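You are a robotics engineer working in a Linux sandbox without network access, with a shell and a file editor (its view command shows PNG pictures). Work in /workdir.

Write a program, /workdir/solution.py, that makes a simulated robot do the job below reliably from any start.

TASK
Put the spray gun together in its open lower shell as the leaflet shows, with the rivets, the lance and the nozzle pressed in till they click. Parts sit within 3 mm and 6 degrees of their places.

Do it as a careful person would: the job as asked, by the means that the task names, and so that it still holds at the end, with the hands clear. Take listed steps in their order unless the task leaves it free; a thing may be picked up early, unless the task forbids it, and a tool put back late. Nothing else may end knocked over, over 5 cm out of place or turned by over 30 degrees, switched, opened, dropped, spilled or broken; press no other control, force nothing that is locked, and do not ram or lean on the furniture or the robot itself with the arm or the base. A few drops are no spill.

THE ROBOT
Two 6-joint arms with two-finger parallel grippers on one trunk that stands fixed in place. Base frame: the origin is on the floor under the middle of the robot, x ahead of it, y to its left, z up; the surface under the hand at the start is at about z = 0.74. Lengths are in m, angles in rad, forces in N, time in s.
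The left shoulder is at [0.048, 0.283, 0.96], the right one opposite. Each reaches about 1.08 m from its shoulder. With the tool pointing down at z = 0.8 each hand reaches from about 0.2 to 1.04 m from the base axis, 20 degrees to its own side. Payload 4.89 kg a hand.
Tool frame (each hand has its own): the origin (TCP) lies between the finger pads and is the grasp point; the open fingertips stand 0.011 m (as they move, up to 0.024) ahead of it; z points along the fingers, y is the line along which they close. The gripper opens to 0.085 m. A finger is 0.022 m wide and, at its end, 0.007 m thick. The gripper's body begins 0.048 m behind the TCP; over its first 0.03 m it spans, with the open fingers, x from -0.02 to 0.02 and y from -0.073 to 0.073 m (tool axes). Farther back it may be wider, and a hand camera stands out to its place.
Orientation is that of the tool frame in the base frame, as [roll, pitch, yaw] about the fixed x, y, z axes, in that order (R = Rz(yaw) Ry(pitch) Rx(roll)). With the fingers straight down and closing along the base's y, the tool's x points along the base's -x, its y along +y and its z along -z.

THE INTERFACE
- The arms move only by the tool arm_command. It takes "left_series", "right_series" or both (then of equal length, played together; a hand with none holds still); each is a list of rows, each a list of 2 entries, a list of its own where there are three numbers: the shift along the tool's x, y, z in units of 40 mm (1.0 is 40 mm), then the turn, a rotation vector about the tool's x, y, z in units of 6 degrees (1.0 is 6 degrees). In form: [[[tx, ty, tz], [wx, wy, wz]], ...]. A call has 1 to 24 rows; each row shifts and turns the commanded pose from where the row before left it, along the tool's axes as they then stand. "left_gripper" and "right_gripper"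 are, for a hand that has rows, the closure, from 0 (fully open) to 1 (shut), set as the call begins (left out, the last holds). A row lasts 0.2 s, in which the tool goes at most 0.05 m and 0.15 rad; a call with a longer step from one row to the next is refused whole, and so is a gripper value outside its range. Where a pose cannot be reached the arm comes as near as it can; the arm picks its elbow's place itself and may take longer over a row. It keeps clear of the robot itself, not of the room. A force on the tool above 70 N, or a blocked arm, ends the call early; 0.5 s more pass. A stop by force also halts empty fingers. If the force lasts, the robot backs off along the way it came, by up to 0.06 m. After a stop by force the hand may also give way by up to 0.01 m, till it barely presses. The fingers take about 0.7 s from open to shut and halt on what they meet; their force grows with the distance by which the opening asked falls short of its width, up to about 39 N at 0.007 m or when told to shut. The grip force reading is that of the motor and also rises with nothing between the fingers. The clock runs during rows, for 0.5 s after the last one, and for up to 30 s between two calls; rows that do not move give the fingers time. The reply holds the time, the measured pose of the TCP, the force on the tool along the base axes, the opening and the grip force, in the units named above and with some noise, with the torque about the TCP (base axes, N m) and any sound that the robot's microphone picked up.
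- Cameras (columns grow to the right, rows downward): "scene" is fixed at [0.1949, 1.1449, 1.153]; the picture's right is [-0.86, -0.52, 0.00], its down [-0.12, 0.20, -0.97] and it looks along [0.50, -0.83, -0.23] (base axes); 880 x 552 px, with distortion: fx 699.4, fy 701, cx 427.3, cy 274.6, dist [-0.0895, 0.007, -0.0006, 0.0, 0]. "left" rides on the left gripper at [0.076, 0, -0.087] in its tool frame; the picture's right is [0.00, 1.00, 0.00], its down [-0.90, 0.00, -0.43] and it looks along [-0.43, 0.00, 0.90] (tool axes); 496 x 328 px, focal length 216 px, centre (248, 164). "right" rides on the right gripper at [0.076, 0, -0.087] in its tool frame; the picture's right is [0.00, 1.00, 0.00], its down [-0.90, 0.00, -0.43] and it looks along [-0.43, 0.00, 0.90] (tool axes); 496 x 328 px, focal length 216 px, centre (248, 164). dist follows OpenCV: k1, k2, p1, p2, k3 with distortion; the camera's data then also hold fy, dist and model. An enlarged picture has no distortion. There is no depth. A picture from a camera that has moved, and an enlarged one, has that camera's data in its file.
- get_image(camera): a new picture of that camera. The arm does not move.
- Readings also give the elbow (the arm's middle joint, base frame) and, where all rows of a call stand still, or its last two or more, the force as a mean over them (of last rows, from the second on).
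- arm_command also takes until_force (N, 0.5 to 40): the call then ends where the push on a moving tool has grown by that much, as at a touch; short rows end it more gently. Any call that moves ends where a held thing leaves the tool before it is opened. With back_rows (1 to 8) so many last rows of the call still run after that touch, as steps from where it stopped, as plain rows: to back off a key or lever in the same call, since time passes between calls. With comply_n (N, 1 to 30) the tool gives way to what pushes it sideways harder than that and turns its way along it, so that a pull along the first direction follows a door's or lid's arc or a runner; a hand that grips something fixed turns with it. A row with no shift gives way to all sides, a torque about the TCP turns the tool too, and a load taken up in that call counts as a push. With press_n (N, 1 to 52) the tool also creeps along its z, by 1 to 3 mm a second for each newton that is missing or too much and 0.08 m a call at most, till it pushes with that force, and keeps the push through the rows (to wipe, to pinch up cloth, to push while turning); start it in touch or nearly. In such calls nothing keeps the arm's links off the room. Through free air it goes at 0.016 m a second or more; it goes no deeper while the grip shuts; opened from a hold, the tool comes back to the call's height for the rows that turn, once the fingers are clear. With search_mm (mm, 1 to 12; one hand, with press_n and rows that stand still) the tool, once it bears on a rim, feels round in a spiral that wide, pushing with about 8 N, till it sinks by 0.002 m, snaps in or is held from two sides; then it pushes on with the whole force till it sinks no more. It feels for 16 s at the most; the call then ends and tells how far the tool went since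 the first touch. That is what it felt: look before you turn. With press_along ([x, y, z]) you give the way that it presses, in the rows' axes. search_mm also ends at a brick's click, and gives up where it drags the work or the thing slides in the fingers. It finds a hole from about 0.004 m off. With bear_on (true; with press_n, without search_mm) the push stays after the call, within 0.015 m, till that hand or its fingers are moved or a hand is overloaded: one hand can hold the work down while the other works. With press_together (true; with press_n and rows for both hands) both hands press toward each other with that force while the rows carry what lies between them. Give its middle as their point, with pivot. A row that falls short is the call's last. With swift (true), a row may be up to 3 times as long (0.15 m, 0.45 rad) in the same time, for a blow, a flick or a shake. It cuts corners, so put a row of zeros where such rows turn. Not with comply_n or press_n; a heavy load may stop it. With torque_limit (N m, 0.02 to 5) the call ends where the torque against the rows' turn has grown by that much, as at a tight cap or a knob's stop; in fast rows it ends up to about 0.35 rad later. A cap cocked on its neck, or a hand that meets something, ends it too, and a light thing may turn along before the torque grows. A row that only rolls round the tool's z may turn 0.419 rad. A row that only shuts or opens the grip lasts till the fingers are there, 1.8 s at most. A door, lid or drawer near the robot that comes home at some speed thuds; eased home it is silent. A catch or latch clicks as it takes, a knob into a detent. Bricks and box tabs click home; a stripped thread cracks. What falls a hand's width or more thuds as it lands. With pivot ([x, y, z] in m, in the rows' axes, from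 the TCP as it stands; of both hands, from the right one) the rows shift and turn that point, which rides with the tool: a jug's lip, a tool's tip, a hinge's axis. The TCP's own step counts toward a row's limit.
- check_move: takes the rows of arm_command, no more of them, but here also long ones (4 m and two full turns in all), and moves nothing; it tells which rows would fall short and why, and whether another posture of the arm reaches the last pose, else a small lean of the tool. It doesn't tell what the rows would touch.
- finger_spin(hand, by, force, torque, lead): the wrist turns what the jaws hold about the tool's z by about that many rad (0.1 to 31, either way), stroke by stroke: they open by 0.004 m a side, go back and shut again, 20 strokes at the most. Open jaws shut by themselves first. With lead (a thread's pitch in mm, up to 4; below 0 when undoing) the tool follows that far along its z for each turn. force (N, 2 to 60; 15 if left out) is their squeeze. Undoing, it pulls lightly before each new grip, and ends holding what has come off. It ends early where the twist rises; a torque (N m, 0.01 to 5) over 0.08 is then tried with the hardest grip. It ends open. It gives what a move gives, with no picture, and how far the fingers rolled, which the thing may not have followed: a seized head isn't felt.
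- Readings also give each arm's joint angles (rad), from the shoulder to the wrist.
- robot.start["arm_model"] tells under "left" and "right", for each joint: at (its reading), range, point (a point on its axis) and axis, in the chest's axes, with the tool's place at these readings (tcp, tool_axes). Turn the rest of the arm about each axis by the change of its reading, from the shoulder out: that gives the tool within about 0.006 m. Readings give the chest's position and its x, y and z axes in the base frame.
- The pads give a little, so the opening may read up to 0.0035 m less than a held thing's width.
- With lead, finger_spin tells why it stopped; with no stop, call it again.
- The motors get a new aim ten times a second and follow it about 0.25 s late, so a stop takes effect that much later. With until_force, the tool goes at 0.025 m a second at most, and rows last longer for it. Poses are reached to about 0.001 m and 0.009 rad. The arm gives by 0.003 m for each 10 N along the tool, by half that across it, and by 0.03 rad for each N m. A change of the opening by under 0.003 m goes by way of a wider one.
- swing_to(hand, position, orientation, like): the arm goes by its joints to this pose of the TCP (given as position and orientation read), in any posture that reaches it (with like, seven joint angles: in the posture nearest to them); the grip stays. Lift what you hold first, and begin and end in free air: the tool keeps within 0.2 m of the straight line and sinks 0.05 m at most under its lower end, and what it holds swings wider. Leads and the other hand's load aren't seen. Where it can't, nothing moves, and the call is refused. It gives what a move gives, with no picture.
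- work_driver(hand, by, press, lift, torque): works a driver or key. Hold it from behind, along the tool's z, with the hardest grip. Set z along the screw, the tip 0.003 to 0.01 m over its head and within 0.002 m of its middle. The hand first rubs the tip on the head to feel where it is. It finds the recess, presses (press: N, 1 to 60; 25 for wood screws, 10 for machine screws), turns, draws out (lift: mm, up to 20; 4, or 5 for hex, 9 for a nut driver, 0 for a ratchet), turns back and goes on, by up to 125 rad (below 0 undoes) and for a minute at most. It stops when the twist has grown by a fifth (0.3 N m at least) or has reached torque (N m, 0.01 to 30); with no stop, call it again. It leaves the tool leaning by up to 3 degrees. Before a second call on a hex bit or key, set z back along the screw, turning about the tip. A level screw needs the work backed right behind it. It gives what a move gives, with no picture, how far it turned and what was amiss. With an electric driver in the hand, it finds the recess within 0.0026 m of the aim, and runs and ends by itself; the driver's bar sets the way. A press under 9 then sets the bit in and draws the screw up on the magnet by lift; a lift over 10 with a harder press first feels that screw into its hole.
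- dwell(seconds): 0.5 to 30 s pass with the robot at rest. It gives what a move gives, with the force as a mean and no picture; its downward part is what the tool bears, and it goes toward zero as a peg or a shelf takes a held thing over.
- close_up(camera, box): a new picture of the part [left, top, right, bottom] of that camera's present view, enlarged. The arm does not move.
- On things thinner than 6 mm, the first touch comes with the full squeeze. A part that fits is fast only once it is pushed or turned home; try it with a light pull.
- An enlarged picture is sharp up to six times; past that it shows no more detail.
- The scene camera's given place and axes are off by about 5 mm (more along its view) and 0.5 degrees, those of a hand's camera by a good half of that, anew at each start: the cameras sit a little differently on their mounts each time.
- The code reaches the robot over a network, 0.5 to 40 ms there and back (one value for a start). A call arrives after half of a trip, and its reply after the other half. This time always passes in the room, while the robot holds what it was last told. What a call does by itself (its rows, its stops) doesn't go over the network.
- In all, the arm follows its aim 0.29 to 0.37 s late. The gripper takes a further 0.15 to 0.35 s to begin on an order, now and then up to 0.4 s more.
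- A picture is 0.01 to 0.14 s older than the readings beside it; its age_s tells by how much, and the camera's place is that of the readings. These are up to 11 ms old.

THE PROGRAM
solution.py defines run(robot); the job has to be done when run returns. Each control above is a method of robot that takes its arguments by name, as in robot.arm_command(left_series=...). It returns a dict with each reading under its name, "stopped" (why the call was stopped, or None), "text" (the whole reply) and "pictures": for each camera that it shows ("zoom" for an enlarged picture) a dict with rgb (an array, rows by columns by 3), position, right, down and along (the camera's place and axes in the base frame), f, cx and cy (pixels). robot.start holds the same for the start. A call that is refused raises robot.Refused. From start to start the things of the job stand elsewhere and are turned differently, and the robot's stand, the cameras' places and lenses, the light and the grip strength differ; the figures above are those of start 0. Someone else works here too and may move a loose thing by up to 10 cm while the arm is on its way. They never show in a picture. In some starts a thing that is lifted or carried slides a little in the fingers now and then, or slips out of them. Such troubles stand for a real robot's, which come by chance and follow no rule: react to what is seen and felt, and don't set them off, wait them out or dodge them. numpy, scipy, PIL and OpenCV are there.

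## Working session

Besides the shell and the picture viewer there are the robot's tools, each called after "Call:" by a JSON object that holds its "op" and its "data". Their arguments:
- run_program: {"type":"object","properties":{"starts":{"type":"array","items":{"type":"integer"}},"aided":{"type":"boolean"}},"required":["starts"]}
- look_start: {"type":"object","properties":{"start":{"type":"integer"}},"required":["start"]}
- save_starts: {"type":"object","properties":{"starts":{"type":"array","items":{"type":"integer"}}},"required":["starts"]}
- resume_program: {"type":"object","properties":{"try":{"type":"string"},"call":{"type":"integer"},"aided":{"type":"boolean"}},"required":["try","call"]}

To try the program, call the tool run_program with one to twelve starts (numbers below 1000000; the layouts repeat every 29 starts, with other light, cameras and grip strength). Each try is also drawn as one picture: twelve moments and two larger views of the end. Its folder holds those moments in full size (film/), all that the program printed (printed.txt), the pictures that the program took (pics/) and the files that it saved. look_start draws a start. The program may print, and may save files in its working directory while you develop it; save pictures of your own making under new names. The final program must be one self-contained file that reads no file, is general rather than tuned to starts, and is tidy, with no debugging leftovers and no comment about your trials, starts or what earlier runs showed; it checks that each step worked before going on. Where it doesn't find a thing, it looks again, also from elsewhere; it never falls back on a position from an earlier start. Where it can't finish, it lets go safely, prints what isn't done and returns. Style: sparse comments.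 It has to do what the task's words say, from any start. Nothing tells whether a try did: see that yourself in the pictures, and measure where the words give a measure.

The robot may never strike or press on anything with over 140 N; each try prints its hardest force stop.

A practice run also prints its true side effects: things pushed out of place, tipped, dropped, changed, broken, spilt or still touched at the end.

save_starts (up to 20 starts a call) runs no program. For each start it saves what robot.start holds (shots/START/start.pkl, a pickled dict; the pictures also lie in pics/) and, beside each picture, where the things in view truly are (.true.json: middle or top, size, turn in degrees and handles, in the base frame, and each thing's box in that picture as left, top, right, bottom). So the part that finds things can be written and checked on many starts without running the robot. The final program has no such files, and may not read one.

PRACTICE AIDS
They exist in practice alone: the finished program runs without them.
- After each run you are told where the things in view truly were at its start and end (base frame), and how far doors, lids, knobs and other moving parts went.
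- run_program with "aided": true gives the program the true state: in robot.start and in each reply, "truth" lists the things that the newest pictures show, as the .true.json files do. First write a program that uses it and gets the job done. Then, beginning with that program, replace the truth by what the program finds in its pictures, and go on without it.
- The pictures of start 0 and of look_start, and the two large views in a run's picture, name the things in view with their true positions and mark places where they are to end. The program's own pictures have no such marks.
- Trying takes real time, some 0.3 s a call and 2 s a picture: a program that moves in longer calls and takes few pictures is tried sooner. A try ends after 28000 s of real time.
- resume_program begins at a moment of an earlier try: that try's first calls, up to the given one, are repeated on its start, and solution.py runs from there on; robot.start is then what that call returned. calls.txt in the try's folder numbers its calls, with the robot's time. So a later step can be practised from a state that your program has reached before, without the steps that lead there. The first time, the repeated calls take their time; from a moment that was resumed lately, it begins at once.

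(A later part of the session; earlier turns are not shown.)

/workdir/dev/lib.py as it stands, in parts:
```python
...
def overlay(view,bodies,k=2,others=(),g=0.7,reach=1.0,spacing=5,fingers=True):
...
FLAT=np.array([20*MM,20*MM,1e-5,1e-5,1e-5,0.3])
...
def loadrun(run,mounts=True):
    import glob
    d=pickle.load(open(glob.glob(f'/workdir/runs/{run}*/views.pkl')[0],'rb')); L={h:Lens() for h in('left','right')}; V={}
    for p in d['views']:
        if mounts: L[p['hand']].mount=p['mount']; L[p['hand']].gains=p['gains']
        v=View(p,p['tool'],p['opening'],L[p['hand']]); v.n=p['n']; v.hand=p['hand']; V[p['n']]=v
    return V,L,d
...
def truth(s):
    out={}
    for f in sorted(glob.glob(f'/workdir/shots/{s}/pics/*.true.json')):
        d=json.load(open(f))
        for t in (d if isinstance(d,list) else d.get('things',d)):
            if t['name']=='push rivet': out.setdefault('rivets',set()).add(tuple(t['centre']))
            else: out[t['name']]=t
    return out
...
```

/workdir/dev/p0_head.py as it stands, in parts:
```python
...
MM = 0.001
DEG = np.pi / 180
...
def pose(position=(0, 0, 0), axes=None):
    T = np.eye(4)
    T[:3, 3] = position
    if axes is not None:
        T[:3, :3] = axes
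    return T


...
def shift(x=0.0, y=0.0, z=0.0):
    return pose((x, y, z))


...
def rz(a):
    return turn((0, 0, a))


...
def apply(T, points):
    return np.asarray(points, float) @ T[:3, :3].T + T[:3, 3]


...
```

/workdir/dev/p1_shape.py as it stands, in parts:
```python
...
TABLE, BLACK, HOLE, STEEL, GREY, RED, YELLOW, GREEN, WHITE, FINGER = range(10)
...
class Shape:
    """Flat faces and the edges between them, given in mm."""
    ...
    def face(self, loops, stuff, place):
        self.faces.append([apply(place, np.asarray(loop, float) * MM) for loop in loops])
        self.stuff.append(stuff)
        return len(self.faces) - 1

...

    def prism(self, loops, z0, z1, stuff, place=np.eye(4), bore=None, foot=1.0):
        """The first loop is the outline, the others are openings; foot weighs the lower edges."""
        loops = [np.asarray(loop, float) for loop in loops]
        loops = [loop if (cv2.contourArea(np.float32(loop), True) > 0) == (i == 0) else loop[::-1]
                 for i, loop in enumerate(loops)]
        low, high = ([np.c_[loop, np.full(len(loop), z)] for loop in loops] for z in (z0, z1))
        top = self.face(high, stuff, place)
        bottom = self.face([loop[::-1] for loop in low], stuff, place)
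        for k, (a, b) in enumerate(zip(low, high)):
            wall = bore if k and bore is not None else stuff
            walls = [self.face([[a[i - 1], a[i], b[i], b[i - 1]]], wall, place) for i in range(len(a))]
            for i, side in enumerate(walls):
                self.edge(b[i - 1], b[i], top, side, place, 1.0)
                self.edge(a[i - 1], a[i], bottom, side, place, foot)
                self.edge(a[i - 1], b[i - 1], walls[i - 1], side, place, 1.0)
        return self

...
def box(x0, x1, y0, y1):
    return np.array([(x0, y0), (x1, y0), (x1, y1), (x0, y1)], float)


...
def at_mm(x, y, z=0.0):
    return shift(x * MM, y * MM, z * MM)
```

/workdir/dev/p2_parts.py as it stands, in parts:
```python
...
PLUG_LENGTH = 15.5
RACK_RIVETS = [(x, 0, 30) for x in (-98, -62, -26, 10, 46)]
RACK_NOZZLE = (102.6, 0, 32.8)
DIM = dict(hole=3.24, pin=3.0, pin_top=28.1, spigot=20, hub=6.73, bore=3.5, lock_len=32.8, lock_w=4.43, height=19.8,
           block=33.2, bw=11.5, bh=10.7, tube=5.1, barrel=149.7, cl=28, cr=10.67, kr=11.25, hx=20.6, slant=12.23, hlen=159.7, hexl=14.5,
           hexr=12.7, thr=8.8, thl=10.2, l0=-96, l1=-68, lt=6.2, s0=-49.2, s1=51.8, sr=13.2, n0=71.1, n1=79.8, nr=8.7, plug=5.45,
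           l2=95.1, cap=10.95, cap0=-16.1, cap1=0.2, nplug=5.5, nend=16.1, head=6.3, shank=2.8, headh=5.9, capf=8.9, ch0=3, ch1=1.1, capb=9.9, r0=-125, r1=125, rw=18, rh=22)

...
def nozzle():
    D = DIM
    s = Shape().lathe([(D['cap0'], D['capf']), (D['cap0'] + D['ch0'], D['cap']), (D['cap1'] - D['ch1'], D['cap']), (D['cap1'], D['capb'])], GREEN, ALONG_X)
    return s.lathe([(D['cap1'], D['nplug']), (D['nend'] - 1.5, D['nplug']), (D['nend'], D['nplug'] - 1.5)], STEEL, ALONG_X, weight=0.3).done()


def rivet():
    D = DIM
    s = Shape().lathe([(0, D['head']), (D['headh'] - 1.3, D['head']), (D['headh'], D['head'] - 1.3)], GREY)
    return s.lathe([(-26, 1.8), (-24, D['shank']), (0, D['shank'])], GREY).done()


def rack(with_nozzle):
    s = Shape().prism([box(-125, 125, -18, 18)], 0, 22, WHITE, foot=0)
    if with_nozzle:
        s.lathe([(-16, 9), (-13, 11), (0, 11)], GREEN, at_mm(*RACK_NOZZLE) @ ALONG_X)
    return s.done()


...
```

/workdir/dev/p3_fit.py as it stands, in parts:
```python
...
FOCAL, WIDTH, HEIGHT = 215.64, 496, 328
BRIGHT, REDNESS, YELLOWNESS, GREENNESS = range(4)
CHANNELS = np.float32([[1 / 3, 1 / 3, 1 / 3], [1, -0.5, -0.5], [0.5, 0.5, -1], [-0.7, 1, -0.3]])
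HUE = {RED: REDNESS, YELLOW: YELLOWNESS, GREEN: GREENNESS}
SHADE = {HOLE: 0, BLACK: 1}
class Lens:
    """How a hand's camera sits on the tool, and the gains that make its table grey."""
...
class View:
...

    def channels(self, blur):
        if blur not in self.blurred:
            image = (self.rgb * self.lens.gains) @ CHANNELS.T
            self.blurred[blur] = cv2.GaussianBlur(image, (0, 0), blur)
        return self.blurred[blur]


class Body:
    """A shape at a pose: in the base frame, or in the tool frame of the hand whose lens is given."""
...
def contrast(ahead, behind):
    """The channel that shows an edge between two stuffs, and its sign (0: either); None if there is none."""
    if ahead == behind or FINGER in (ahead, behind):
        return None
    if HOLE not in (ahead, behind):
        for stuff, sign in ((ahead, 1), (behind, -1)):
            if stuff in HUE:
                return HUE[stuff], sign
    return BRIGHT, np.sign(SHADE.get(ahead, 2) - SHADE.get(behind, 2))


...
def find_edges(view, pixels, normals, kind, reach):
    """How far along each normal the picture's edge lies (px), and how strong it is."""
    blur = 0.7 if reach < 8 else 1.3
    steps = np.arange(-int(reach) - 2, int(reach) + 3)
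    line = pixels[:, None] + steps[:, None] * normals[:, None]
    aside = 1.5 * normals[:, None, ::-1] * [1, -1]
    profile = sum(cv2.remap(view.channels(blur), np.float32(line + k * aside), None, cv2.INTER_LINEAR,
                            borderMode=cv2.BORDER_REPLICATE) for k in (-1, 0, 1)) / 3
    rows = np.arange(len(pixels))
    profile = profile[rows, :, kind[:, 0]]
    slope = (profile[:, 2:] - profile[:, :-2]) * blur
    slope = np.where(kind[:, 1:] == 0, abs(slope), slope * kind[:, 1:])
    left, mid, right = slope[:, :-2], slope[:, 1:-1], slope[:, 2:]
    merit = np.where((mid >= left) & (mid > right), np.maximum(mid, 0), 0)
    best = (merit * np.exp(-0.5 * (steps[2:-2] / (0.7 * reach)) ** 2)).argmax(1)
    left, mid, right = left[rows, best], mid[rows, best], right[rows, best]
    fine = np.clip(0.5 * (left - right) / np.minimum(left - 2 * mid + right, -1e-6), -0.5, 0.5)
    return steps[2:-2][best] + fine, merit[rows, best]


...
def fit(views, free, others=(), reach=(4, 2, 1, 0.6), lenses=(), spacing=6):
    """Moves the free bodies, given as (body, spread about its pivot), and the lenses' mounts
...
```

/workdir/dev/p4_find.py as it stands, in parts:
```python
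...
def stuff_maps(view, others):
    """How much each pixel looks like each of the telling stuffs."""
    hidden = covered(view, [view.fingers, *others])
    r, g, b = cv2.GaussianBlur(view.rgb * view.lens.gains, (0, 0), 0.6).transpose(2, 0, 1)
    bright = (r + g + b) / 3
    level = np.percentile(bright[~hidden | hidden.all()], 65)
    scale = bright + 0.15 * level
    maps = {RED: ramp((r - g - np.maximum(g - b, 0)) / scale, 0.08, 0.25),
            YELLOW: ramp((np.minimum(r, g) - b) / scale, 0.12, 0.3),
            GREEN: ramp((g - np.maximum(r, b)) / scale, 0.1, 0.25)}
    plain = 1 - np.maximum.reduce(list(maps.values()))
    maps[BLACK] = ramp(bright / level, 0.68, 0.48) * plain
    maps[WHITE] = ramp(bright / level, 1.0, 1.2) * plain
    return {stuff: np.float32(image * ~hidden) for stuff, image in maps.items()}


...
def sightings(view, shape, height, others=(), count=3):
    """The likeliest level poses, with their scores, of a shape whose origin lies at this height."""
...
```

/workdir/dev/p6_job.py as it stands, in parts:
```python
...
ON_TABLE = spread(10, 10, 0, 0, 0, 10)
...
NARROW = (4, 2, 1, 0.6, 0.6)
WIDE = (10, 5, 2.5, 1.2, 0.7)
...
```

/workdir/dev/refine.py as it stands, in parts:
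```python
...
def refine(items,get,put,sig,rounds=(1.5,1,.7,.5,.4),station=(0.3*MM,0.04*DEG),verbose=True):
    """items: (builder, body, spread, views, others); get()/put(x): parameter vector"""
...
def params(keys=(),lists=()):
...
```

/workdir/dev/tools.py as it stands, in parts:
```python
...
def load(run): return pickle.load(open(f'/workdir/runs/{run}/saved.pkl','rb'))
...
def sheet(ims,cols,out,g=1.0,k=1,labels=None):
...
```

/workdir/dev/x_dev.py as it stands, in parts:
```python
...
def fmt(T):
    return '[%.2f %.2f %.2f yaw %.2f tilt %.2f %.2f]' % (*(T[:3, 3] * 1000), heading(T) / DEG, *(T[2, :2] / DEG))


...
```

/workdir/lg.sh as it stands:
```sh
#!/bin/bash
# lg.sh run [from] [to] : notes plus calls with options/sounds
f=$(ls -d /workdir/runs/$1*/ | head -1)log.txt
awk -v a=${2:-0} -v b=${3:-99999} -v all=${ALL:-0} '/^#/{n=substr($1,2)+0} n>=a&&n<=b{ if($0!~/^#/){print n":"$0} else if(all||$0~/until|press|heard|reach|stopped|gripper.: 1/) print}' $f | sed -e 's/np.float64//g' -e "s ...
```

View /workdir/pics/s1.png

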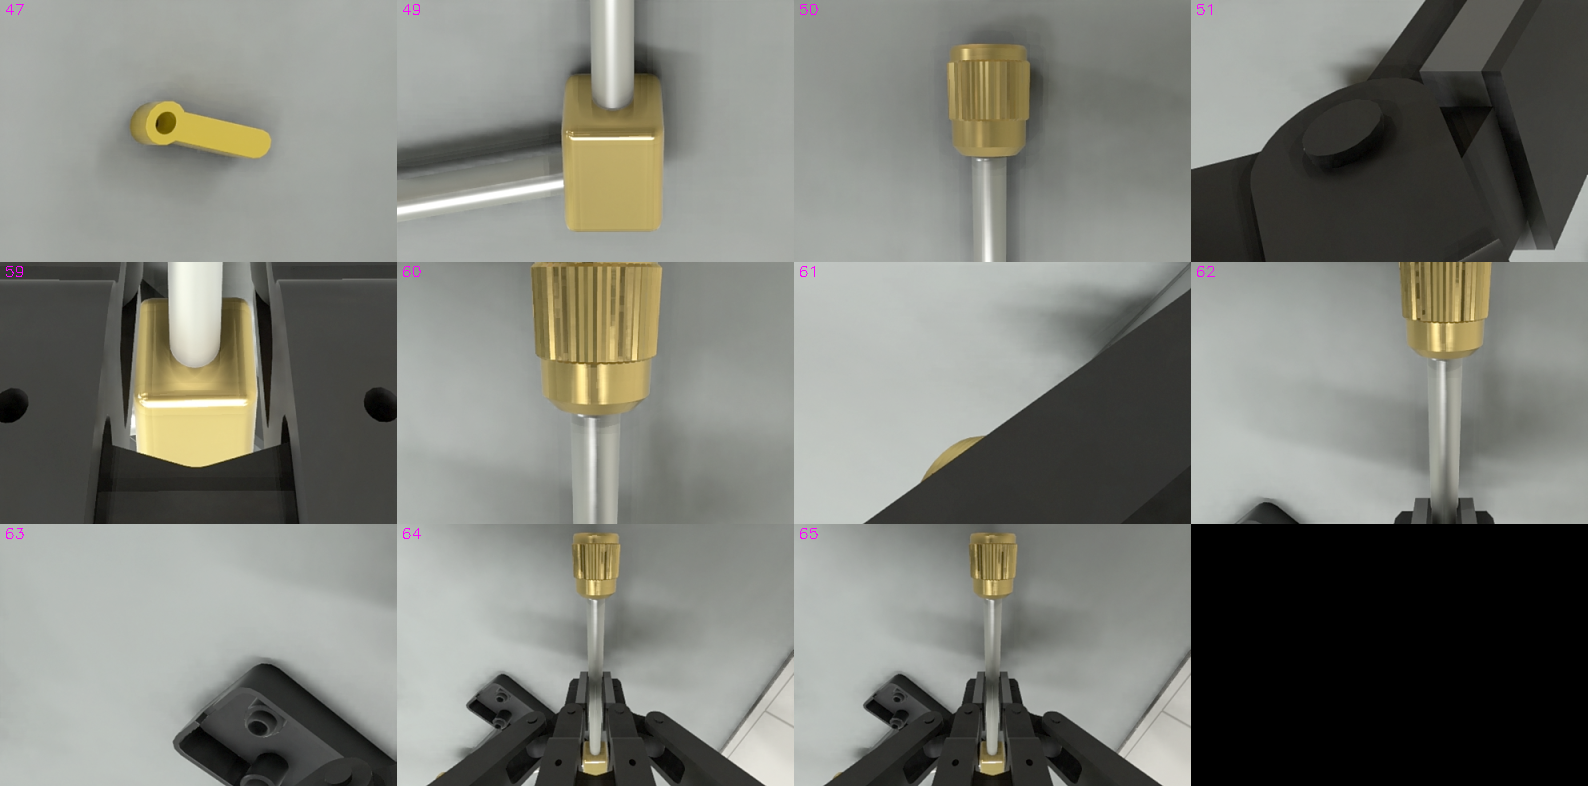

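```bash
cd /workdir && python3 -c "
import cv2,numpy as np
a=[cv2.imread('runs/021_start23/film/'+n) for n in ('09_55s.png','10_62s.png')]
print(a[0].shape)
cv2.imwrite('pics/s1.png',np.hstack(a))
"; grep -n "in hand" runs/021_start{1,3,14}/log.txt | grep pipe; grep "choose valve" runs/021_start*/log.txt
```

```text
(400, 640, 3)
runs/021_start1/log.txt:50:   sight valve pipe [0.66 0.86] in hand [-0.23, 0.01, 0.68, -0.01, 0.16, -0.05] host [-0.03, -0.02, 0.0, 0.0, 0.0, 0.05]
runs/021_start3/log.txt:38:   sight valve pipe [0.7  0.78] in hand [0.32, -0.01, 0.25, 0.0, -0.11, 0.01] host [-0.15, 0.26, 0.0, 0.0, 0.0, -0.03]
runs/021_start3/log.txt:42:   sight valve pipe [0.7  0.81] in hand [0.02, -0.0, 0.03, -0.0, 0.01, 0.1] host [-0.31, -0.33, 0.0, 0.0, -0.0, -0.04]
runs/021_start14/log.txt:39:   sight valve pipe [0.68 0.84] in hand [0.19, -0.28, -0.26, 0.28, 0.54, 0.01] host [-0.5, -0.43, -0.0, 0.0, -0.0, -0.09]
runs/021_start1/log.txt:   choose valve pipe 4 [0.09 0.05 0.01 0.  ]
runs/021_start14/log.txt:   choose valve pipe 8 [1.4  1.4  1.4  1.4  1.4  0.21 0.06 0.  ]
runs/021_start23/log.txt:   choose valve pipe 3 [0.11 0.01 0.  ]
runs/021_start3/log.txt:   choose valve pipe 10 [1.4  1.4  1.4  1.4  1.4  1.4  1.4  0.19 0.11 0.  ]
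```

View /workdir/pics/s1.png

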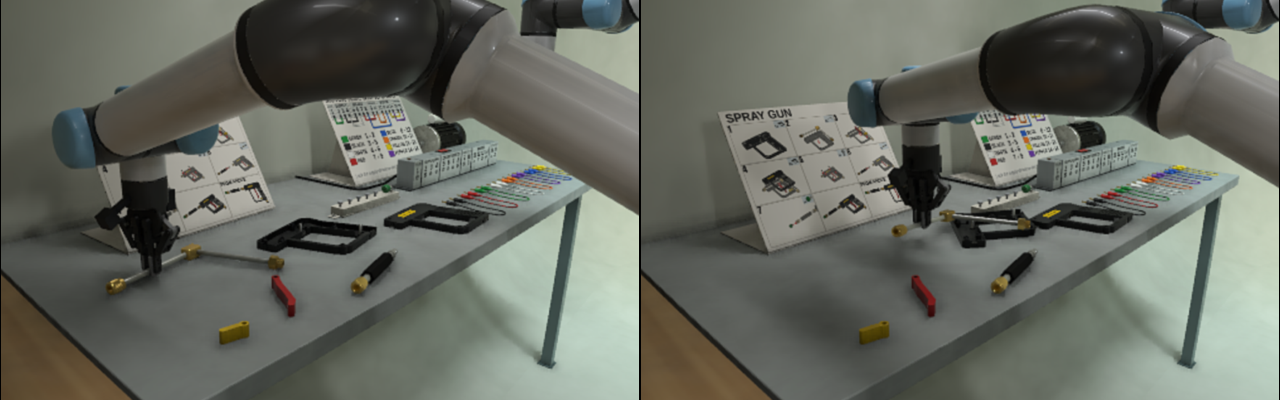

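```bash
cd /workdir && for s in 1 3 14; do W=170 ./lg.sh 021_start$s | awk '/CHECKPOINT turn_gun/{f=1} f' | head -24; echo; done
```

```text
236:   CHECKPOINT turn_gun 236
236:   choose rivet 1 2 [0.24 0.  ]
237:   measure rivet 1 0.35 [930.06 -140.70 769.98 yaw -0.05 tilt -0.00 -0.00] [-1.98, 1.98, -0.0, -0.0, 0.0, -0.05]
237:   measure rivet 1 0.25 [935.29 -137.01 769.98 yaw -0.07 tilt 0.00 0.00] [3.26, 5.68, 0.0, 0.0, -0.0, -0.07]
237:   MISHAP the rivet 1 is not where it was

219:   CHECKPOINT turn_gun 219
219:   choose rivet 1 2 [0.24 0.  ]
220:   measure rivet 1 0.2 [929.90 -138.62 769.21 yaw 0.13 tilt -0.00 -0.00] [-1.64, 3.14, -0.0, -0.0, 0.0, 0.13]
220:   measure rivet 1 0.85 [930.11 -137.46 769.21 yaw -0.11 tilt -0.00 -0.00] [-1.42, 4.3, -0.0, -0.0, 0.0, -0.11]
#224 t320.1 r n9 {'until_force': 5} p[926.6, -137.3, 791.3] F[-0.8, 0.2, 0.5] M[-0.01, -0.02, -0.01] w28.4 g0 
#225 t322.8 r n7 {'right_gripper': 1.0} p[926.6, -137.3, 791.4] F[-0.4, -0.2, 0.1] M[-0.01, 0.01, 0.04] w11.9 g40 
225:   off [-0.81, -0.15, -0.5, -0.12, 0.19, -0.2]
225:   carry rivet 1 [24, 24, 22, 21, 17, 0, 0, 0, 0, 0, 0, 16, 16, 16, 15, 13, 12, 10, 9, 7, 6, 5]
228:   sight rivet 1 [0.9  0.88] in hand [-0.11, 0.09, -0.28, -0.25, 0.55, 0.02] host [0.1, -0.73, 0.0, -0.0, 0.0, -0.01]
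#237 t341.8 r n12 {'until_force': 3} p[747.3, 104.6, 797.6] F[0.2, 0.1, 0.4] M[0.04, 0.02, 0.02] w11.9 g40 stopped in row 10 (right hand): |
237:   in rivet 1 2.5 [-0.19, -0.33, 2.49, 0.03, 0.1, -0.17]
240:   seated rivet 1 [0.9  0.92] [-0.01, 0.27, -0.0, -0.0, 0.0, 0.24] 0.3
#243 t350.2 r n7 {'right_gripper': 1.0} p[751.3, 103.5, 832.6] F[-0.5, 0.4, -0.1] M[-0.02, 0.02, 0.03] w0.3 g31 
#245 t354.9 r n11 {'until_force': 12} p[751.6, 105.1, 802.0] F[-0.8, -0.7, 2.1] M[0.0, -0.01, 0.02] w0.3 g30 heard: snap| stopped in row 11 (right hand): |
245:   pressed 0.9 1
247:   choose rivet 2 2 [0.06 0.  ]
248:   measure rivet 2 0.24 [929.79 -174.13 769.21 yaw -0.14 tilt 0.00 -0.00] [-1.8, 3.63, -0.0, -0.0, -0.0, -0.14]
248:   measure rivet 2 0.18 [935.68 -172.99 769.21 yaw 0.26 tilt -0.00 -0.00] [4.09, 4.77, 0.0, -0.0, 0.0, 0.26]
248:   MISHAP the rivet 2 is not where it was

205:   CHECKPOINT turn_gun 205
205:   choose rivet 1 2 [0.24 0.  ]
206:   measure rivet 1 0.16 [930.14 -141.40 770.30 yaw 0.04 tilt 0.00 -0.00] [-1.92, 1.72, -0.0, -0.0, -0.0, 0.04]
206:   measure rivet 1 0.3 [935.55 -137.83 770.30 yaw 0.10 tilt 0.00 -0.00] [3.49, 5.28, 0.0, -0.0, -0.0, 0.1]
206:   MISHAP the rivet 1 is not where it was
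```

```bash
cd /workdir && cat > /tmp/a.py <<'E'
exec(open('/workdir/dev/lib.py').read())
ims=[]
for s,n,Ts in ((1,238,[(932.04,-142.68,769.98),(930.06,-140.70,769.98)]),(3,221,[(931.54,-141.76,769.21),(930.11,-137.46,769.21)]),(3,249,[(931.59,-177.76,769.21),(929.79,-174.13,769.21)]),(14,207,[(932.06,-143.12,770.3)])):
    V,L,d=loadrun(f'021_start{s}/'.rstrip('/')+('' ))if s!=1 else loadrun('021_start1/'[:-1]+'*'[:0])
    import glob
    d=pickle.load(open(f'/workdir/runs/021_start{s}/views.pkl','rb'))
    p=[p for p in d['views'] if p['n']==n][0]; l=Lens(); l.mount=p['mount']; l.gains=p['gains']
    v=View(p,p['tool'],p['opening'],l)
    ims.append(overlay(v,[Body(rivet(),shift(*np.array(Ts[-1])*MM))],k=1))
    print(s,[t for t in d['truth'] if t[1]=='push rivet'][-5:], d['states']['turn_gun']['parts']['rivet rack'][0][:3,3])
    print([t for t in d['truth'] if 'rack' in t[1]][-1:])
tl.sheet(ims,4,'s1.png',1,0.9,[1,2,3,4])
E
python3 /tmp/a.py; sed -i 's#f./workdir/runs/{run}\*/views.pkl.)\[0\]#f"/workdir/runs/{run}/views.pkl")+glob.glob(f"/workdir/runs/{run}*/views.pkl"))[0]#; s#pickle.load(open(glob.glob(f"#pickle.load(open((glob.glob(f"#' dev/lib.py; grep -n "views.pkl" dev/lib.py
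```

```text
1 [(241, 'push rivet', [0.93, -0.137, 0.76], 180.0), (241, 'push rivet', [0.93, -0.173, 0.76], 180.0), (241, 'push rivet', [0.93, -0.209, 0.76], 180.0), (241, 'push rivet', [0.93, -0.245, 0.76], 180.0), (241, 'push rivet', [0.93, -0.281, 0.76], 180.0)] [ 0.93201073 -0.24068183  0.73997907]
[]
3 [(252, 'push rivet', [0.751, 0.105, 0.762], -179.0), (252, 'push rivet', [0.93, -0.173, 0.76], 180.0), (252, 'push rivet', [0.93, -0.209, 0.76], 180.0), (252, 'push rivet', [0.93, -0.245, 0.76], 180.0), (252, 'push rivet', [0.93, -0.281, 0.76], 180.0)] [ 0.93167981 -0.23976024  0.73920693]
[]
3 [(252, 'push rivet', [0.751, 0.105, 0.762], -179.0), (252, 'push rivet', [0.93, -0.173, 0.76], 180.0), (252, 'push rivet', [0.93, -0.209, 0.76], 180.0), (252, 'push rivet', [0.93, -0.245, 0.76], 180.0), (252, 'push rivet', [0.93, -0.281, 0.76], 180.0)] [ 0.93167981 -0.23976024  0.73920693]
[]
14 [(210, 'push rivet', [0.93, -0.137, 0.76], 180.0), (210, 'push rivet', [0.93, -0.173, 0.76], 180.0), (210, 'push rivet', [0.93, -0.209, 0.76], 180.0), (210, 'push rivet', [0.93, -0.245, 0.76], 180.0), (210, 'push rivet', [0.93, -0.281, 0.76], 180.0)] [ 0.93189295 -0.24111596  0.74030054]
[]
32:    d=pickle.load(open((glob.glob(f"/workdir/runs/{run}/views.pkl")+glob.glob(f"/workdir/runs/{run}*/views.pkl"))[0],'rb')); L={h:Lens() for h in('left','right')}; V={}
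```

View /workdir/pics/s1.png

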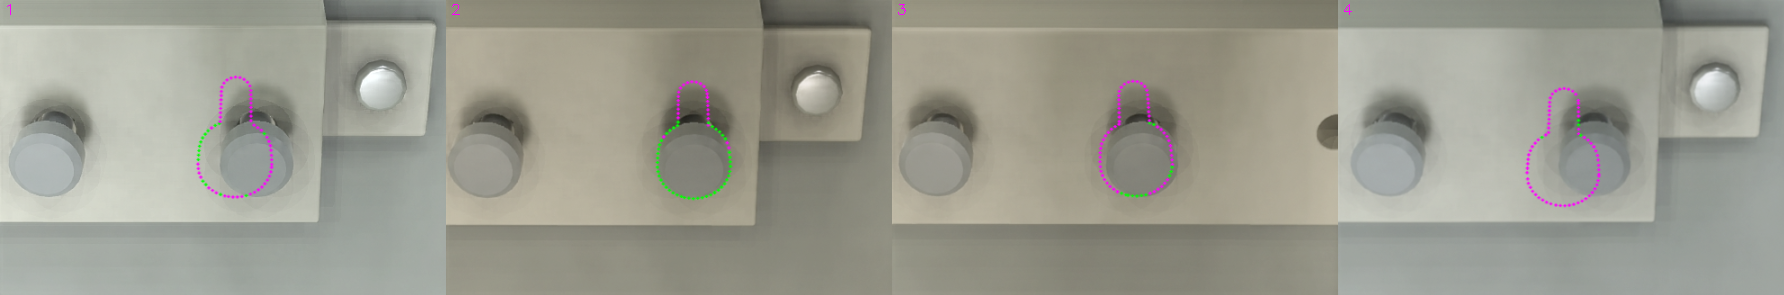

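```bash
cd /workdir && cat > /tmp/a.py <<'E'
exec(open('/workdir/dev/lib.py').read())
ims=[]
for s in (1,3):
    V,L,d=loadrun(f'021_start{s}')
    ns=[n for n in sorted(V) if V[n].hand=='right' and n<26][-2:]
    print(ns)
    for n in ns:
        ims.append(overlay(V[n],[Body(rack(True),shift(.93,-.235,.74)@rz(-90*DEG))],k=2))
tl.sheet(ims,2,'s1.png',1,0.85,[1,2,3,4])
print([k for k in truth(1)])
E
python3 /tmp/a.py
```

```text
[23, 25]
[20, 21]
['lower gun shell', 'gun valve pipe', 'gun trigger', 'trigger lock', 'top gun shell', 'rivets', 'short lance', 'lance nozzle', 'black lead', 'black plug', 'red lead']
```

View /workdir/pics/s1.png

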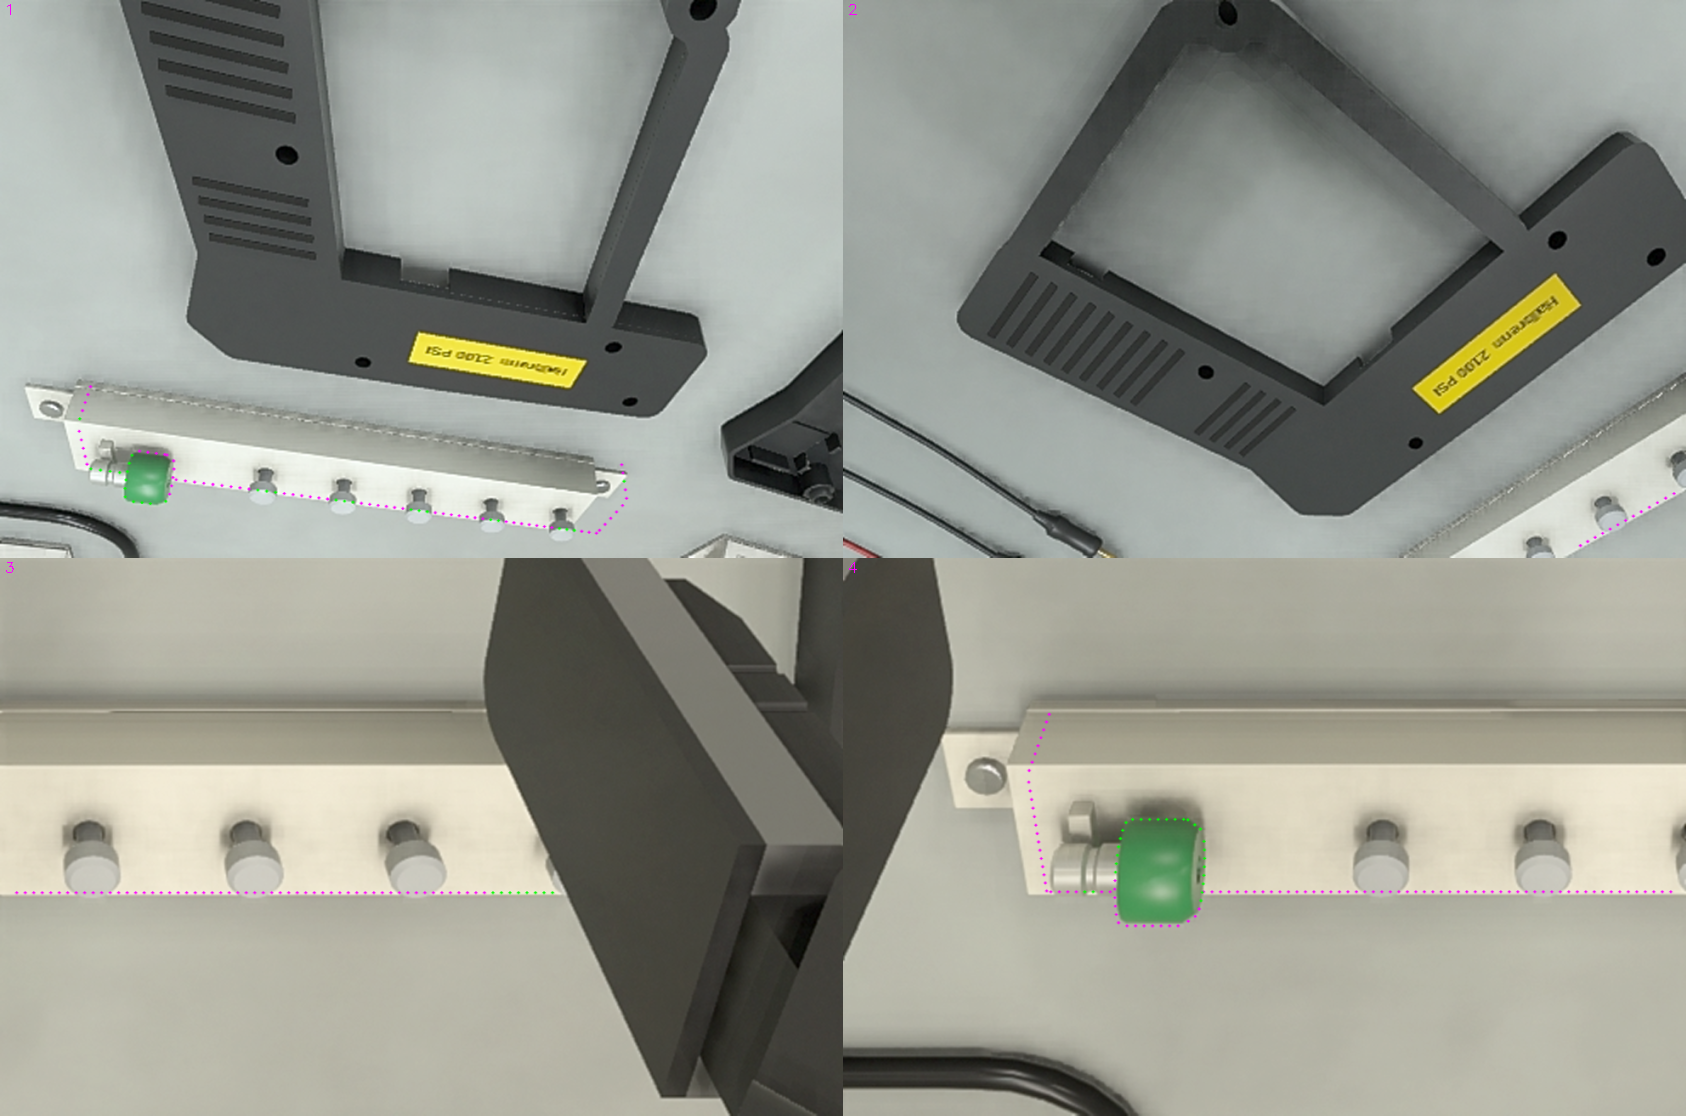

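```bash
cd /workdir && W=190 ./lg.sh 021_start1 | awk '/CHECKPOINT fit_top/{f=1} /CHECKPOINT turn_gun/{f=0} f' | head -30; grep -c MISHAP runs/021_*/log.txt; grep -h "MISHAP\|relocate" runs/021_start{1,3,14}/log.txt; cat dev/refine.py | head -70
```

```text
175:   CHECKPOINT fit_top 180
175:   choose lance 1 [0]
181:   measure lance 0.82 [664.66 47.15 751.48 yaw -85.71 tilt 0.00 -0.00] [-1.29, 0.52, 0.0, -0.0, -0.0, -0.14]
#186 t216.8 r n9 {'until_force': 5} p[664.5, 46.4, 769.6] F[-0.3, -0.1, 0.1] M[-0.04, -0.01, 0.03] w41.1 g0 
#187 t219.2 r n7 {'right_gripper': 1.0} p[664.5, 46.4, 769.7] F[0.0, 0.0, 0.5] M[-0.01, 0.0, 0.0] w26.2 g32 
187:   off [0.73, 0.21, 1.37, 0.03, -0.23, 0.01]
187:   carry lance [26, 26, 30, 32, 32, 32, 31, 31, 31, 31, 30, 30, 30, 27, 27, 26, 24, 1, 1, 1, 1, 0]
190:   carry lance [0, 0, 0, 0, 0, 0, 0, 0, 0, 0, 0, 0, 0, 0, 0, 0, 0, 0, 0, 0, 0, 0, 0, 0, 0, 0, 0, 0]
#193 t236.6 r n4 {'until_force': 3} p[683.7, -254.5, 769.8] F[0.5, 1.2, -0.5] M[0.05, -0.01, 0.01] w26.2 g31 stopped in row 4 (right hand): |
196:   measure lance 0.69 [683.86 -254.51 751.48 yaw 89.72 tilt 0.00 -0.00] [-4.51, 1.14, 0.0, -0.0, -0.0, -0.28]
199:   choose gun 1 [0]
200:   measure gun 0.86 [816.63 21.18 739.98 yaw -102.37 tilt 0.00 0.00] [-0.5, -0.27, -0.0, -0.0, -0.0, 0.17]
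#206 t254.8 l n9 {'until_force': 5} p[776.6, -43.8, 766.9] F[-0.5, -0.1, -0.1] M[-0.02, -0.03, 0.01] w62.4 g0 
#207 t257.4 l n7 {'left_gripper': 1.0} p[776.6, -43.9, 767.1] F[0.6, 0.4, 0.7] M[0.08, -0.34, 0.03] w45.9 g32 
207:   off [-1.27, 0.39, 0.34, -0.09, -0.11, -0.35]
211:   measure gun 0.85 [743.38 48.95 739.98 yaw -95.17 tilt 0.00 0.00] [1.18, -1.53, 0.0, 0.0, -0.0, -0.17]
211:   choose gun 1 [0]
216:   measure gun 0.86 [743.11 49.04 739.98 yaw -95.17 tilt 0.00 0.00] [-0.06, -0.28, 0.0, 0.0, -0.0, 0.0]
#223 t278.3 l n9 {'until_force': 5} p[712.4, -21.2, 767.2] F[0.6, -0.7, -0.4] M[0.01, 0.0, 0.02] w62.5 g0 
#224 t280.9 l n7 {'left_gripper': 1.0} p[712.4, -21.1, 767.3] F[1.2, -0.3, -0.3] M[0.01, -0.12, -0.13] w45.6 g32 
224:   off [-0.5, 1.03, 0.54, 0.21, 0.29, -0.04]
230:   measure gun 0.93 [745.35 49.20 739.98 yaw 90.02 tilt -0.00 -0.00] [-0.8, -0.35, -0.0, -0.0, 0.0, 0.02]
runs/021_start1/log.txt:1
runs/021_start14/log.txt:1
runs/021_start23/log.txt:1
runs/021_start3/log.txt:1
   MISHAP the rivet 1 is not where it was
   MISHAP the rivet 2 is not where it was
   MISHAP the rivet 1 is not where it was
exec(open('/workdir/dev/lib.py').read())
def locate(shape,pts):
    a,d=shape.a,shape.b-shape.a
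    t=np.clip(((pts[:,None]-a)*d).sum(-1)/np.maximum((d*d).sum(-1),1e-14),0,1)
    dist=norm(a+t[...,None]*d-pts[:,None],axis=-1); k=dist.argmin(1)
    return k,t[np.arange(len(pts)),k]
def refine(items,get,put,sig,rounds=(1.5,1,.7,.5,.4),station=(0.3*MM,0.04*DEG),verbose=True):
    """items: (builder, body, spread, views, others); get()/put(x): parameter vector"""
    x0=get().copy(); x=x0.copy(); sig=np.broadcast_to(sig,x.shape)
    allv=[v for it in items for v in it[3]]
    st={}
    for v in allv:
        if not hasattr(v,'tool0'): v.tool0=v.tool.copy()
        st.setdefault(tuple(np.round(v.tool0[:3,3]/0.004)),[]).append(v)
    stl=list(st.values())
    n=len(x); nb=6*len(items); N=n+nb+6*len(stl)
    for w in rounds:
        put(x); base=[it[0]() for it in items]
        for it,s in zip(items,base): it[1].shape=s
        ds=[]
        for j in range(n):
            y=x.copy(); y[j]+=0.01; put(y); ds.append([it[0]() for it in items])
        put(x)
        H=np.zeros((N,N)); g=np.zeros(N); E=[]
        H[range(n),range(n)]=sig**-2.; g[:n]=(x-x0)/sig**2
        for i,it in enumerate(items):
            k=n+6*i; H[range(k,k+6),range(k,k+6)]=it[2]**-2.
        for i,vs in enumerate(stl):
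            k=n+nb+6*i; p=np.repeat(station,3)**-2.; H[range(k,k+6),range(k,k+6)]=p
            g[k:k+6]=p*to_twist(inv(vs[0].tool0@vs[0].lens.mount)@vs[0].camera)
        for i,(bld,body,sp,views,others) in enumerate(items):
            for v in views:
                sc=Scenery(v,[body]+list(others)+[Body(finger_shape(v.opening),np.eye(4),v.lens)])
                m=Matches(v,body,sc,w*MM,4)
                if not m.count: continue
                e,jb,jm=m.errors(); k,t=locate(body.shape,m.points)
                J=np.zeros((m.count,N))
                for j in range(n):
                    s=ds[j][i]; J[:,j]=((s.a[k]+t[:,None]*(s.b[k]-s.a[k])-m.points)*jb[:,:3]).sum(1)/0.01
                J[:,n+6*i:n+6*i+6]=jb
                if body.held_by is not v.lens:
                    q=[a for a,vs in enumerate(stl) if v in vs][0]; J[:,n+nb+6*q:n+nb+6*q+6]=jm
                ww=m.weight*m.trust/(1+(e/max(.4*w*MM,.5*m.pixel))**2)**2/(1.5*m.pixel+.3*MM)**2
                H+=J.T@(J*ww[:,None]); g+=J.T@(ww*e); E+=list(abs(e[m.trust>.5]))
        step=-np.linalg.solve(H,g); x=x+step[:n]
        for i,it in enumerate(items): it[1].T=it[1].T@from_twist(step[n+6*i:n+6*i+6])
        for i,vs in enumerate(stl):
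            for v in set(vs): v.tool=v.camera@from_twist(step[n+nb+6*i:n+nb+6*i+6])@inv(v.lens.mount)
        if verbose: print(w,'median err mm %.3f'%(np.median(E)*1000))
    put(x)
    for it in items: it[1].shape=it[0]()
    if verbose:
        for vs in stl: print(getattr(vs[0],'name',''),np.round(to_twist(inv(vs[0].tool0@vs[0].lens.mount)@vs[0].camera)*np.repeat([1000,1/DEG],3),2))
    return x,np.sqrt(np.diag(inv(H)))[:n]
def params(keys=(),lists=()):
    G=globals()
    def get(): return np.concatenate([[DIM[k] for k in keys]]+[np.ravel(G[l]) for l in lists]).astype(float)
    def put(x):
        for k,v in zip(keys,x): DIM[k]=v
        i=len(keys)
        for l in lists:
            sh=np.shape(G[l]); m=int(np.prod(sh)); a=x[i:i+m].reshape(sh); i+=m
            G[l]=[tuple(r) for r in a] if a.ndim>1 else tuple(a)
    def show():
        print({k:round(float(DIM[k]),2) for k in keys})
        for l in lists:
            a=np.round(np.array(G[l]),1); print(l,'=',[tuple(map(float,r)) for r in a] if a.ndim>1 else tuple(map(float,a)))
    return get,put,show
```

```bash
cd /workdir && python3 - <<'E'
import re
p='dev/p1_shape.py'; s=open(p).read()
s=s.replace("""    def prism(self, loops, z0, z1, stuff, place=np.eye(4), bore=None, foot=1.0):
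        \"\"\"The first loop is the outline, the others are openings; foot weighs the lower edges.\"\"\"""","""    def prism(self, loops, z0, z1, stuff, place=np.eye(4), foot=1.0, lid=None):
        \"\"\"The first loop is the outline, the others are openings; foot weighs the lower edges.\"\"\"""")
s=s.replace("top = self.face(high, stuff, place)","top = self.face(high, lid or stuff, place)")
s=s.replace("""        for k, (a, b) in enumerate(zip(low, high)):
            wall = bore if k and bore is not None else stuff
            walls = [self.face([[a[i - 1], a[i], b[i], b[i - 1]]], wall, place) for i in range(len(a))]""","""        for a, b in zip(low, high):
            walls = [self.face([[a[i - 1], a[i], b[i], b[i - 1]]], stuff, place) for i in range(len(a))]""")
open(p,'w').write(s)
p='dev/p2_parts.py'; s=open(p).read()
s=s.replace("RACK_RIVETS = [(x, 0, 30) for x in (-98, -62, -26, 10, 46)]","RACK_RIVETS = [(x, 0, 30) for x in (-108, -72, -36, 0, 36)]").replace("RACK_NOZZLE = (102.6, 0, 32.8)","RACK_NOZZLE = (92.6, 0, 32.8)")
s=s.replace("r0=-125, r1=125, rw=18, rh=22","r0=-120, r1=120, rw=18, rh=22, fl=16, fw=10, fh=2")
s=s.replace("""    s = Shape().prism([box(-125, 125, -18, 18)], 0, 22, WHITE, foot=0)
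""","""    D = DIM
    s = Shape().prism([box(D['r0'], D['r1'], -D['rw'], D['rw'])], 0, D['rh'], TABLE, foot=0, lid=WHITE)
    for x in (D['r0'] - D['fl'], D['r1']):
        s.prism([box(x, x + D['fl'], -D['fw'], D['fw'])], 0, D['fh'], TABLE, foot=0, lid=WHITE)
""")
open(p,'w').write(s)
p='dev/p3_fit.py'; s=open(p).read()
s=s.replace("BRIGHT, REDNESS, YELLOWNESS, GREENNESS = range(4)","BRIGHT, REDNESS, YELLOWNESS, GREENNESS, CREAMINESS = range(5)")
s=s.replace("[-0.7, 1, -0.3]])","[-0.7, 1, -0.3], [0.7, 0.7, -0.8]])")
s=s.replace("GREEN: GREENNESS}","GREEN: GREENNESS, WHITE: CREAMINESS}")
s=s.replace("""        for stuff, sign in ((ahead, 1), (behind, -1)):
            if stuff in HUE:
                return HUE[stuff], sign""","""        for stuff, channel in HUE.items():
            if stuff in (ahead, behind):
                return channel, 1 if stuff == ahead else -1""")
s=s.replace("""    def channels(self, blur):
        if blur not in self.blurred:
            image = (self.rgb * self.lens.gains) @ CHANNELS.T
            self.blurred[blur] = cv2.GaussianBlur(image, (0, 0), blur)
        return self.blurred[blur]""","""    def colours(self, blur):
        if blur not in self.blurred:
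            self.blurred[blur] = cv2.GaussianBlur(self.rgb * self.lens.gains, (0, 0), blur)
        return self.blurred[blur]""")
s=s.replace("cv2.remap(view.channels(blur),","cv2.remap(view.colours(blur),")
s=s.replace("    profile = profile[rows, :, kind[:, 0]]\n","    profile = (profile * CHANNELS[kind[:, 0], None]).sum(2)\n")
open(p,'w').write(s)
p='dev/p4_find.py'; s=open(p).read()
s=s.replace("cv2.GaussianBlur(view.rgb * view.lens.gains, (0, 0), 0.6).transpose","view.colours(0.7).transpose")
open(p,'w').write(s)
E
cat > /tmp/a.py <<'E'
exec(open('/workdir/dev/refine.py').read())
items=[]
for s in (3,14,23,1):
    V,L,d=loadrun(f'021_start{s}')
    st=d['states']['survey']
    L['right'].mount=st['lens']['right'][0]
    lim=min(n for n in V if V[n].hand=='left')
    vs=[V[n] for n in sorted(V) if V[n].hand=='right' and n<lim]
    z=st['table']
    T=shift(.93,-.245,z)@rz(-90*DEG)
    b=Body(rack(True),T)
    oth=[Body(rivet(),T@at_mm(*p)) for p in RACK_RIVETS]+[Body(nozzle(),T@at_mm(*RACK_NOZZLE)@shift(x=0.0003))]
    sc=fit(vs,[(b,FLAT)],oth,(4,2,1))
    print(s,sc,fmt(b.T))
    items.append((lambda: rack(True),b,np.array([1e-5,1e-5,1e-5,1e-5,1e-5,1e-5]),vs,oth)); b.T=T
get,put,show=params(['r0','r1','rw','rh','fl','fw','fh'])
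print(refine(items,get,put,[3,3,1,1,3,3,1],rounds=(3,2,1.5,1,.7),verbose=False)); show()
ims=[overlay(v,[it[1]],k=2,others=it[4]) for it in items[:2] for v in it[3][-2:]]
tl.sheet(ims,2,'s1.png',1,0.7,[1,2,3,4])
E
python3 /tmp/a.py
```

```text
3 [np.float64(0.5758241758241758)]   927.60  -244.79   739.21  yaw  -89.95 tilt 0.00 0.00
14 [np.float64(0.5854189336235038)]   927.74  -246.07   740.30  yaw  -90.14 tilt 0.00 0.00
23 [np.float64(0.5813953488372093)]   927.69  -245.90   740.28  yaw  -90.19 tilt 0.00 0.00
1 [np.float64(0.6134239592183517)]   928.09  -245.48   739.98  yaw  -90.08 tilt 0.00 0.00
(array([-119.09846838,  120.58563846,   20.04249656,   21.75835065,
         14.1960803 ,   11.82689913,    2.55476274]), array([0.25356112, 0.18555596, 0.02905466, 0.1057176 , 0.71088386,
       0.15930882, 0.20535704]))
{'r0': -119.1, 'r1': 120.59, 'rw': 20.04, 'rh': 21.76, 'fl': 14.2, 'fw': 11.83, 'fh': 2.55}
```

View /workdir/pics/s1.png

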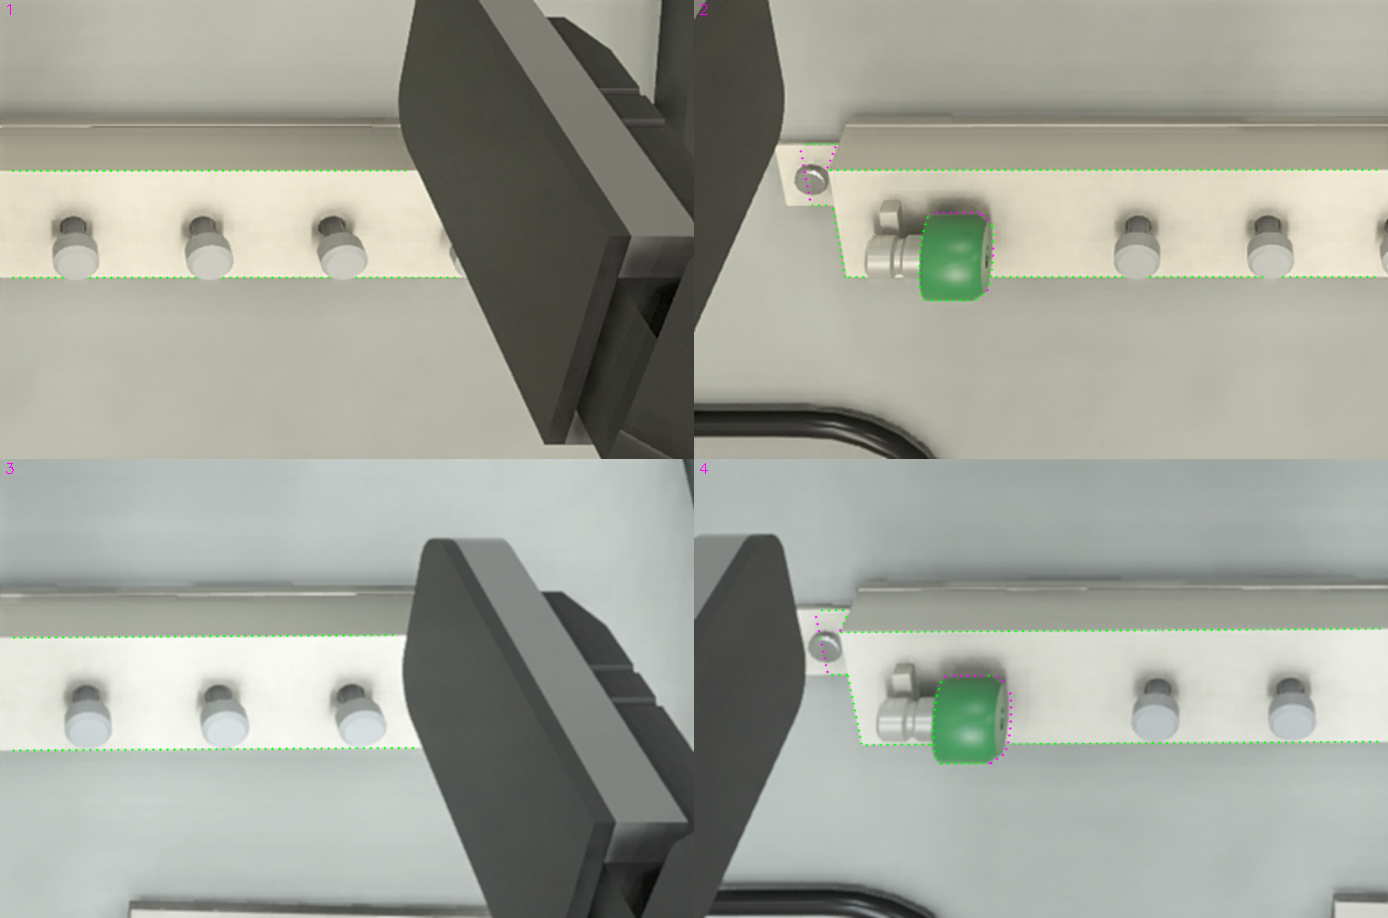

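```bash
cd /workdir && sed -i 's/rw=18, rh=22, fl=16, fw=10, fh=2/rw=20, rh=22, fl=23.5, fw=12, fh=2.5/; s/RACK_NOZZLE = (92.6, 0, 32.8)/RACK_NOZZLE = (93, 0, 32.8)/' dev/p2_parts.py && cat > /tmp/a.py <<'E'
exec(open('/workdir/dev/lib.py').read())
exec(open('/workdir/dev/p6_job.py').read().split('PARKED')[0])
ims=[]
for s in (3,14,23,1):
    V,L,d=loadrun(f'021_start{s}')
    st=d['states']['survey']
    L['right'].mount=st['lens']['right'][0]
    lim=min(n for n in V if V[n].hand=='left')
    vs=[V[n] for n in sorted(V) if V[n].hand=='right' and n<lim]
    z=st['table']
    b=Body(rack(True),shift(.932,-.241,z)@rz(-90*DEG))
    r=[(round(l,2),fmt(T)) for l,T in sightings(V[4],b.shape,z)] if 4 in V else None
    print(r[:2])
    print(s,fit(vs[-2:],[(b,FLAT)],[],WIDE),fmt(b.T))
    b.shape=rack(False)
    for ss,n,k in ((1,238,0),(3,221,0),(3,249,1),(14,207,0)):
        if ss!=s: continue
        for off in ((0,0),(2,-2),(-2,2)):
            r=Body(rivet(),pose(apply(b.T,(np.array(RACK_RIVETS[k])+[*off,0])*MM)))
            print('   ',fit([V[n]],[(r,ON_TABLE)],[b],NARROW),fmt(r.T))
        ims.append(overlay(V[n],[r],k=1,others=[b]))
tl.sheet(ims,4,'s1.png',1,0.9,[1,2,3,4])
E
python3 /tmp/a.py
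```

```text
[(0.65, '  924.00  -246.00   739.21  yaw  -88.00 tilt 0.00 0.00'), (0.48, '  922.00  -230.00   739.21  yaw   88.00 tilt 0.00 0.00')]
3 [np.float64(0.8771331058020477)]   929.68  -244.72   739.21  yaw  -89.93 tilt 0.00 0.00
    [np.float64(0.6521739130434783)]   930.08  -137.45   769.21  yaw   -0.06 tilt -0.00 0.00
    [np.float64(0.6521739130434783)]   930.08  -137.45   769.21  yaw   -0.06 tilt -0.00 0.00
    [np.float64(0.6521739130434783)]   930.08  -137.45   769.21  yaw   -0.06 tilt -0.00 0.00
    [np.float64(0.5434782608695652)]   929.95  -173.13   769.21  yaw    0.08 tilt -0.00 0.00
    [np.float64(0.5434782608695652)]   929.94  -173.13   769.21  yaw    0.07 tilt -0.00 0.00
    [np.float64(0.5434782608695652)]   929.95  -173.13   769.21  yaw    0.07 tilt 0.00 0.00
[(0.64, '  924.00  -246.00   740.30  yaw  -88.00 tilt 0.00 0.00'), (0.47, '  924.00  -256.00   740.30  yaw   92.00 tilt 0.00 0.00')]
14 [np.float64(0.9087591240875912)]   929.85  -246.06   740.30  yaw  -90.12 tilt 0.00 0.00
    [np.float64(0.6304347826086957)]   930.09  -137.61   770.30  yaw   -0.04 tilt -0.00 -0.00
    [np.float64(0.6304347826086957)]   930.08  -137.61   770.30  yaw   -0.04 tilt -0.00 -0.00
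    [np.float64(0.6304347826086957)]   930.09  -137.61   770.30  yaw   -0.06 tilt -0.00 0.00
[(0.62, '  924.00  -246.00   740.28  yaw  -88.00 tilt 0.00 0.00'), (0.47, '  922.00  -258.00   740.28  yaw   88.00 tilt 0.00 0.00')]
23 [np.float64(0.9436619718309859)]   929.68  -245.71   740.28  yaw  -90.12 tilt 0.00 -0.00
[(0.62, '  924.00  -246.00   739.98  yaw  -88.00 tilt 0.00 0.00'), (0.47, '  922.00  -256.00   739.98  yaw   88.00 tilt 0.00 0.00')]
1 [np.float64(0.9423076923076923)]   930.09  -244.63   739.98  yaw  -90.05 tilt 0.00 -0.00
    [np.float64(0.6170212765957447)]   930.04  -136.98   769.98  yaw   -0.15 tilt -0.00 0.00
    [np.float64(0.6170212765957447)]   930.04  -136.98   769.98  yaw   -0.14 tilt -0.00 0.00
    [np.float64(0.6382978723404256)]   930.04  -136.98   769.98  yaw   -0.16 tilt -0.00 0.00
```

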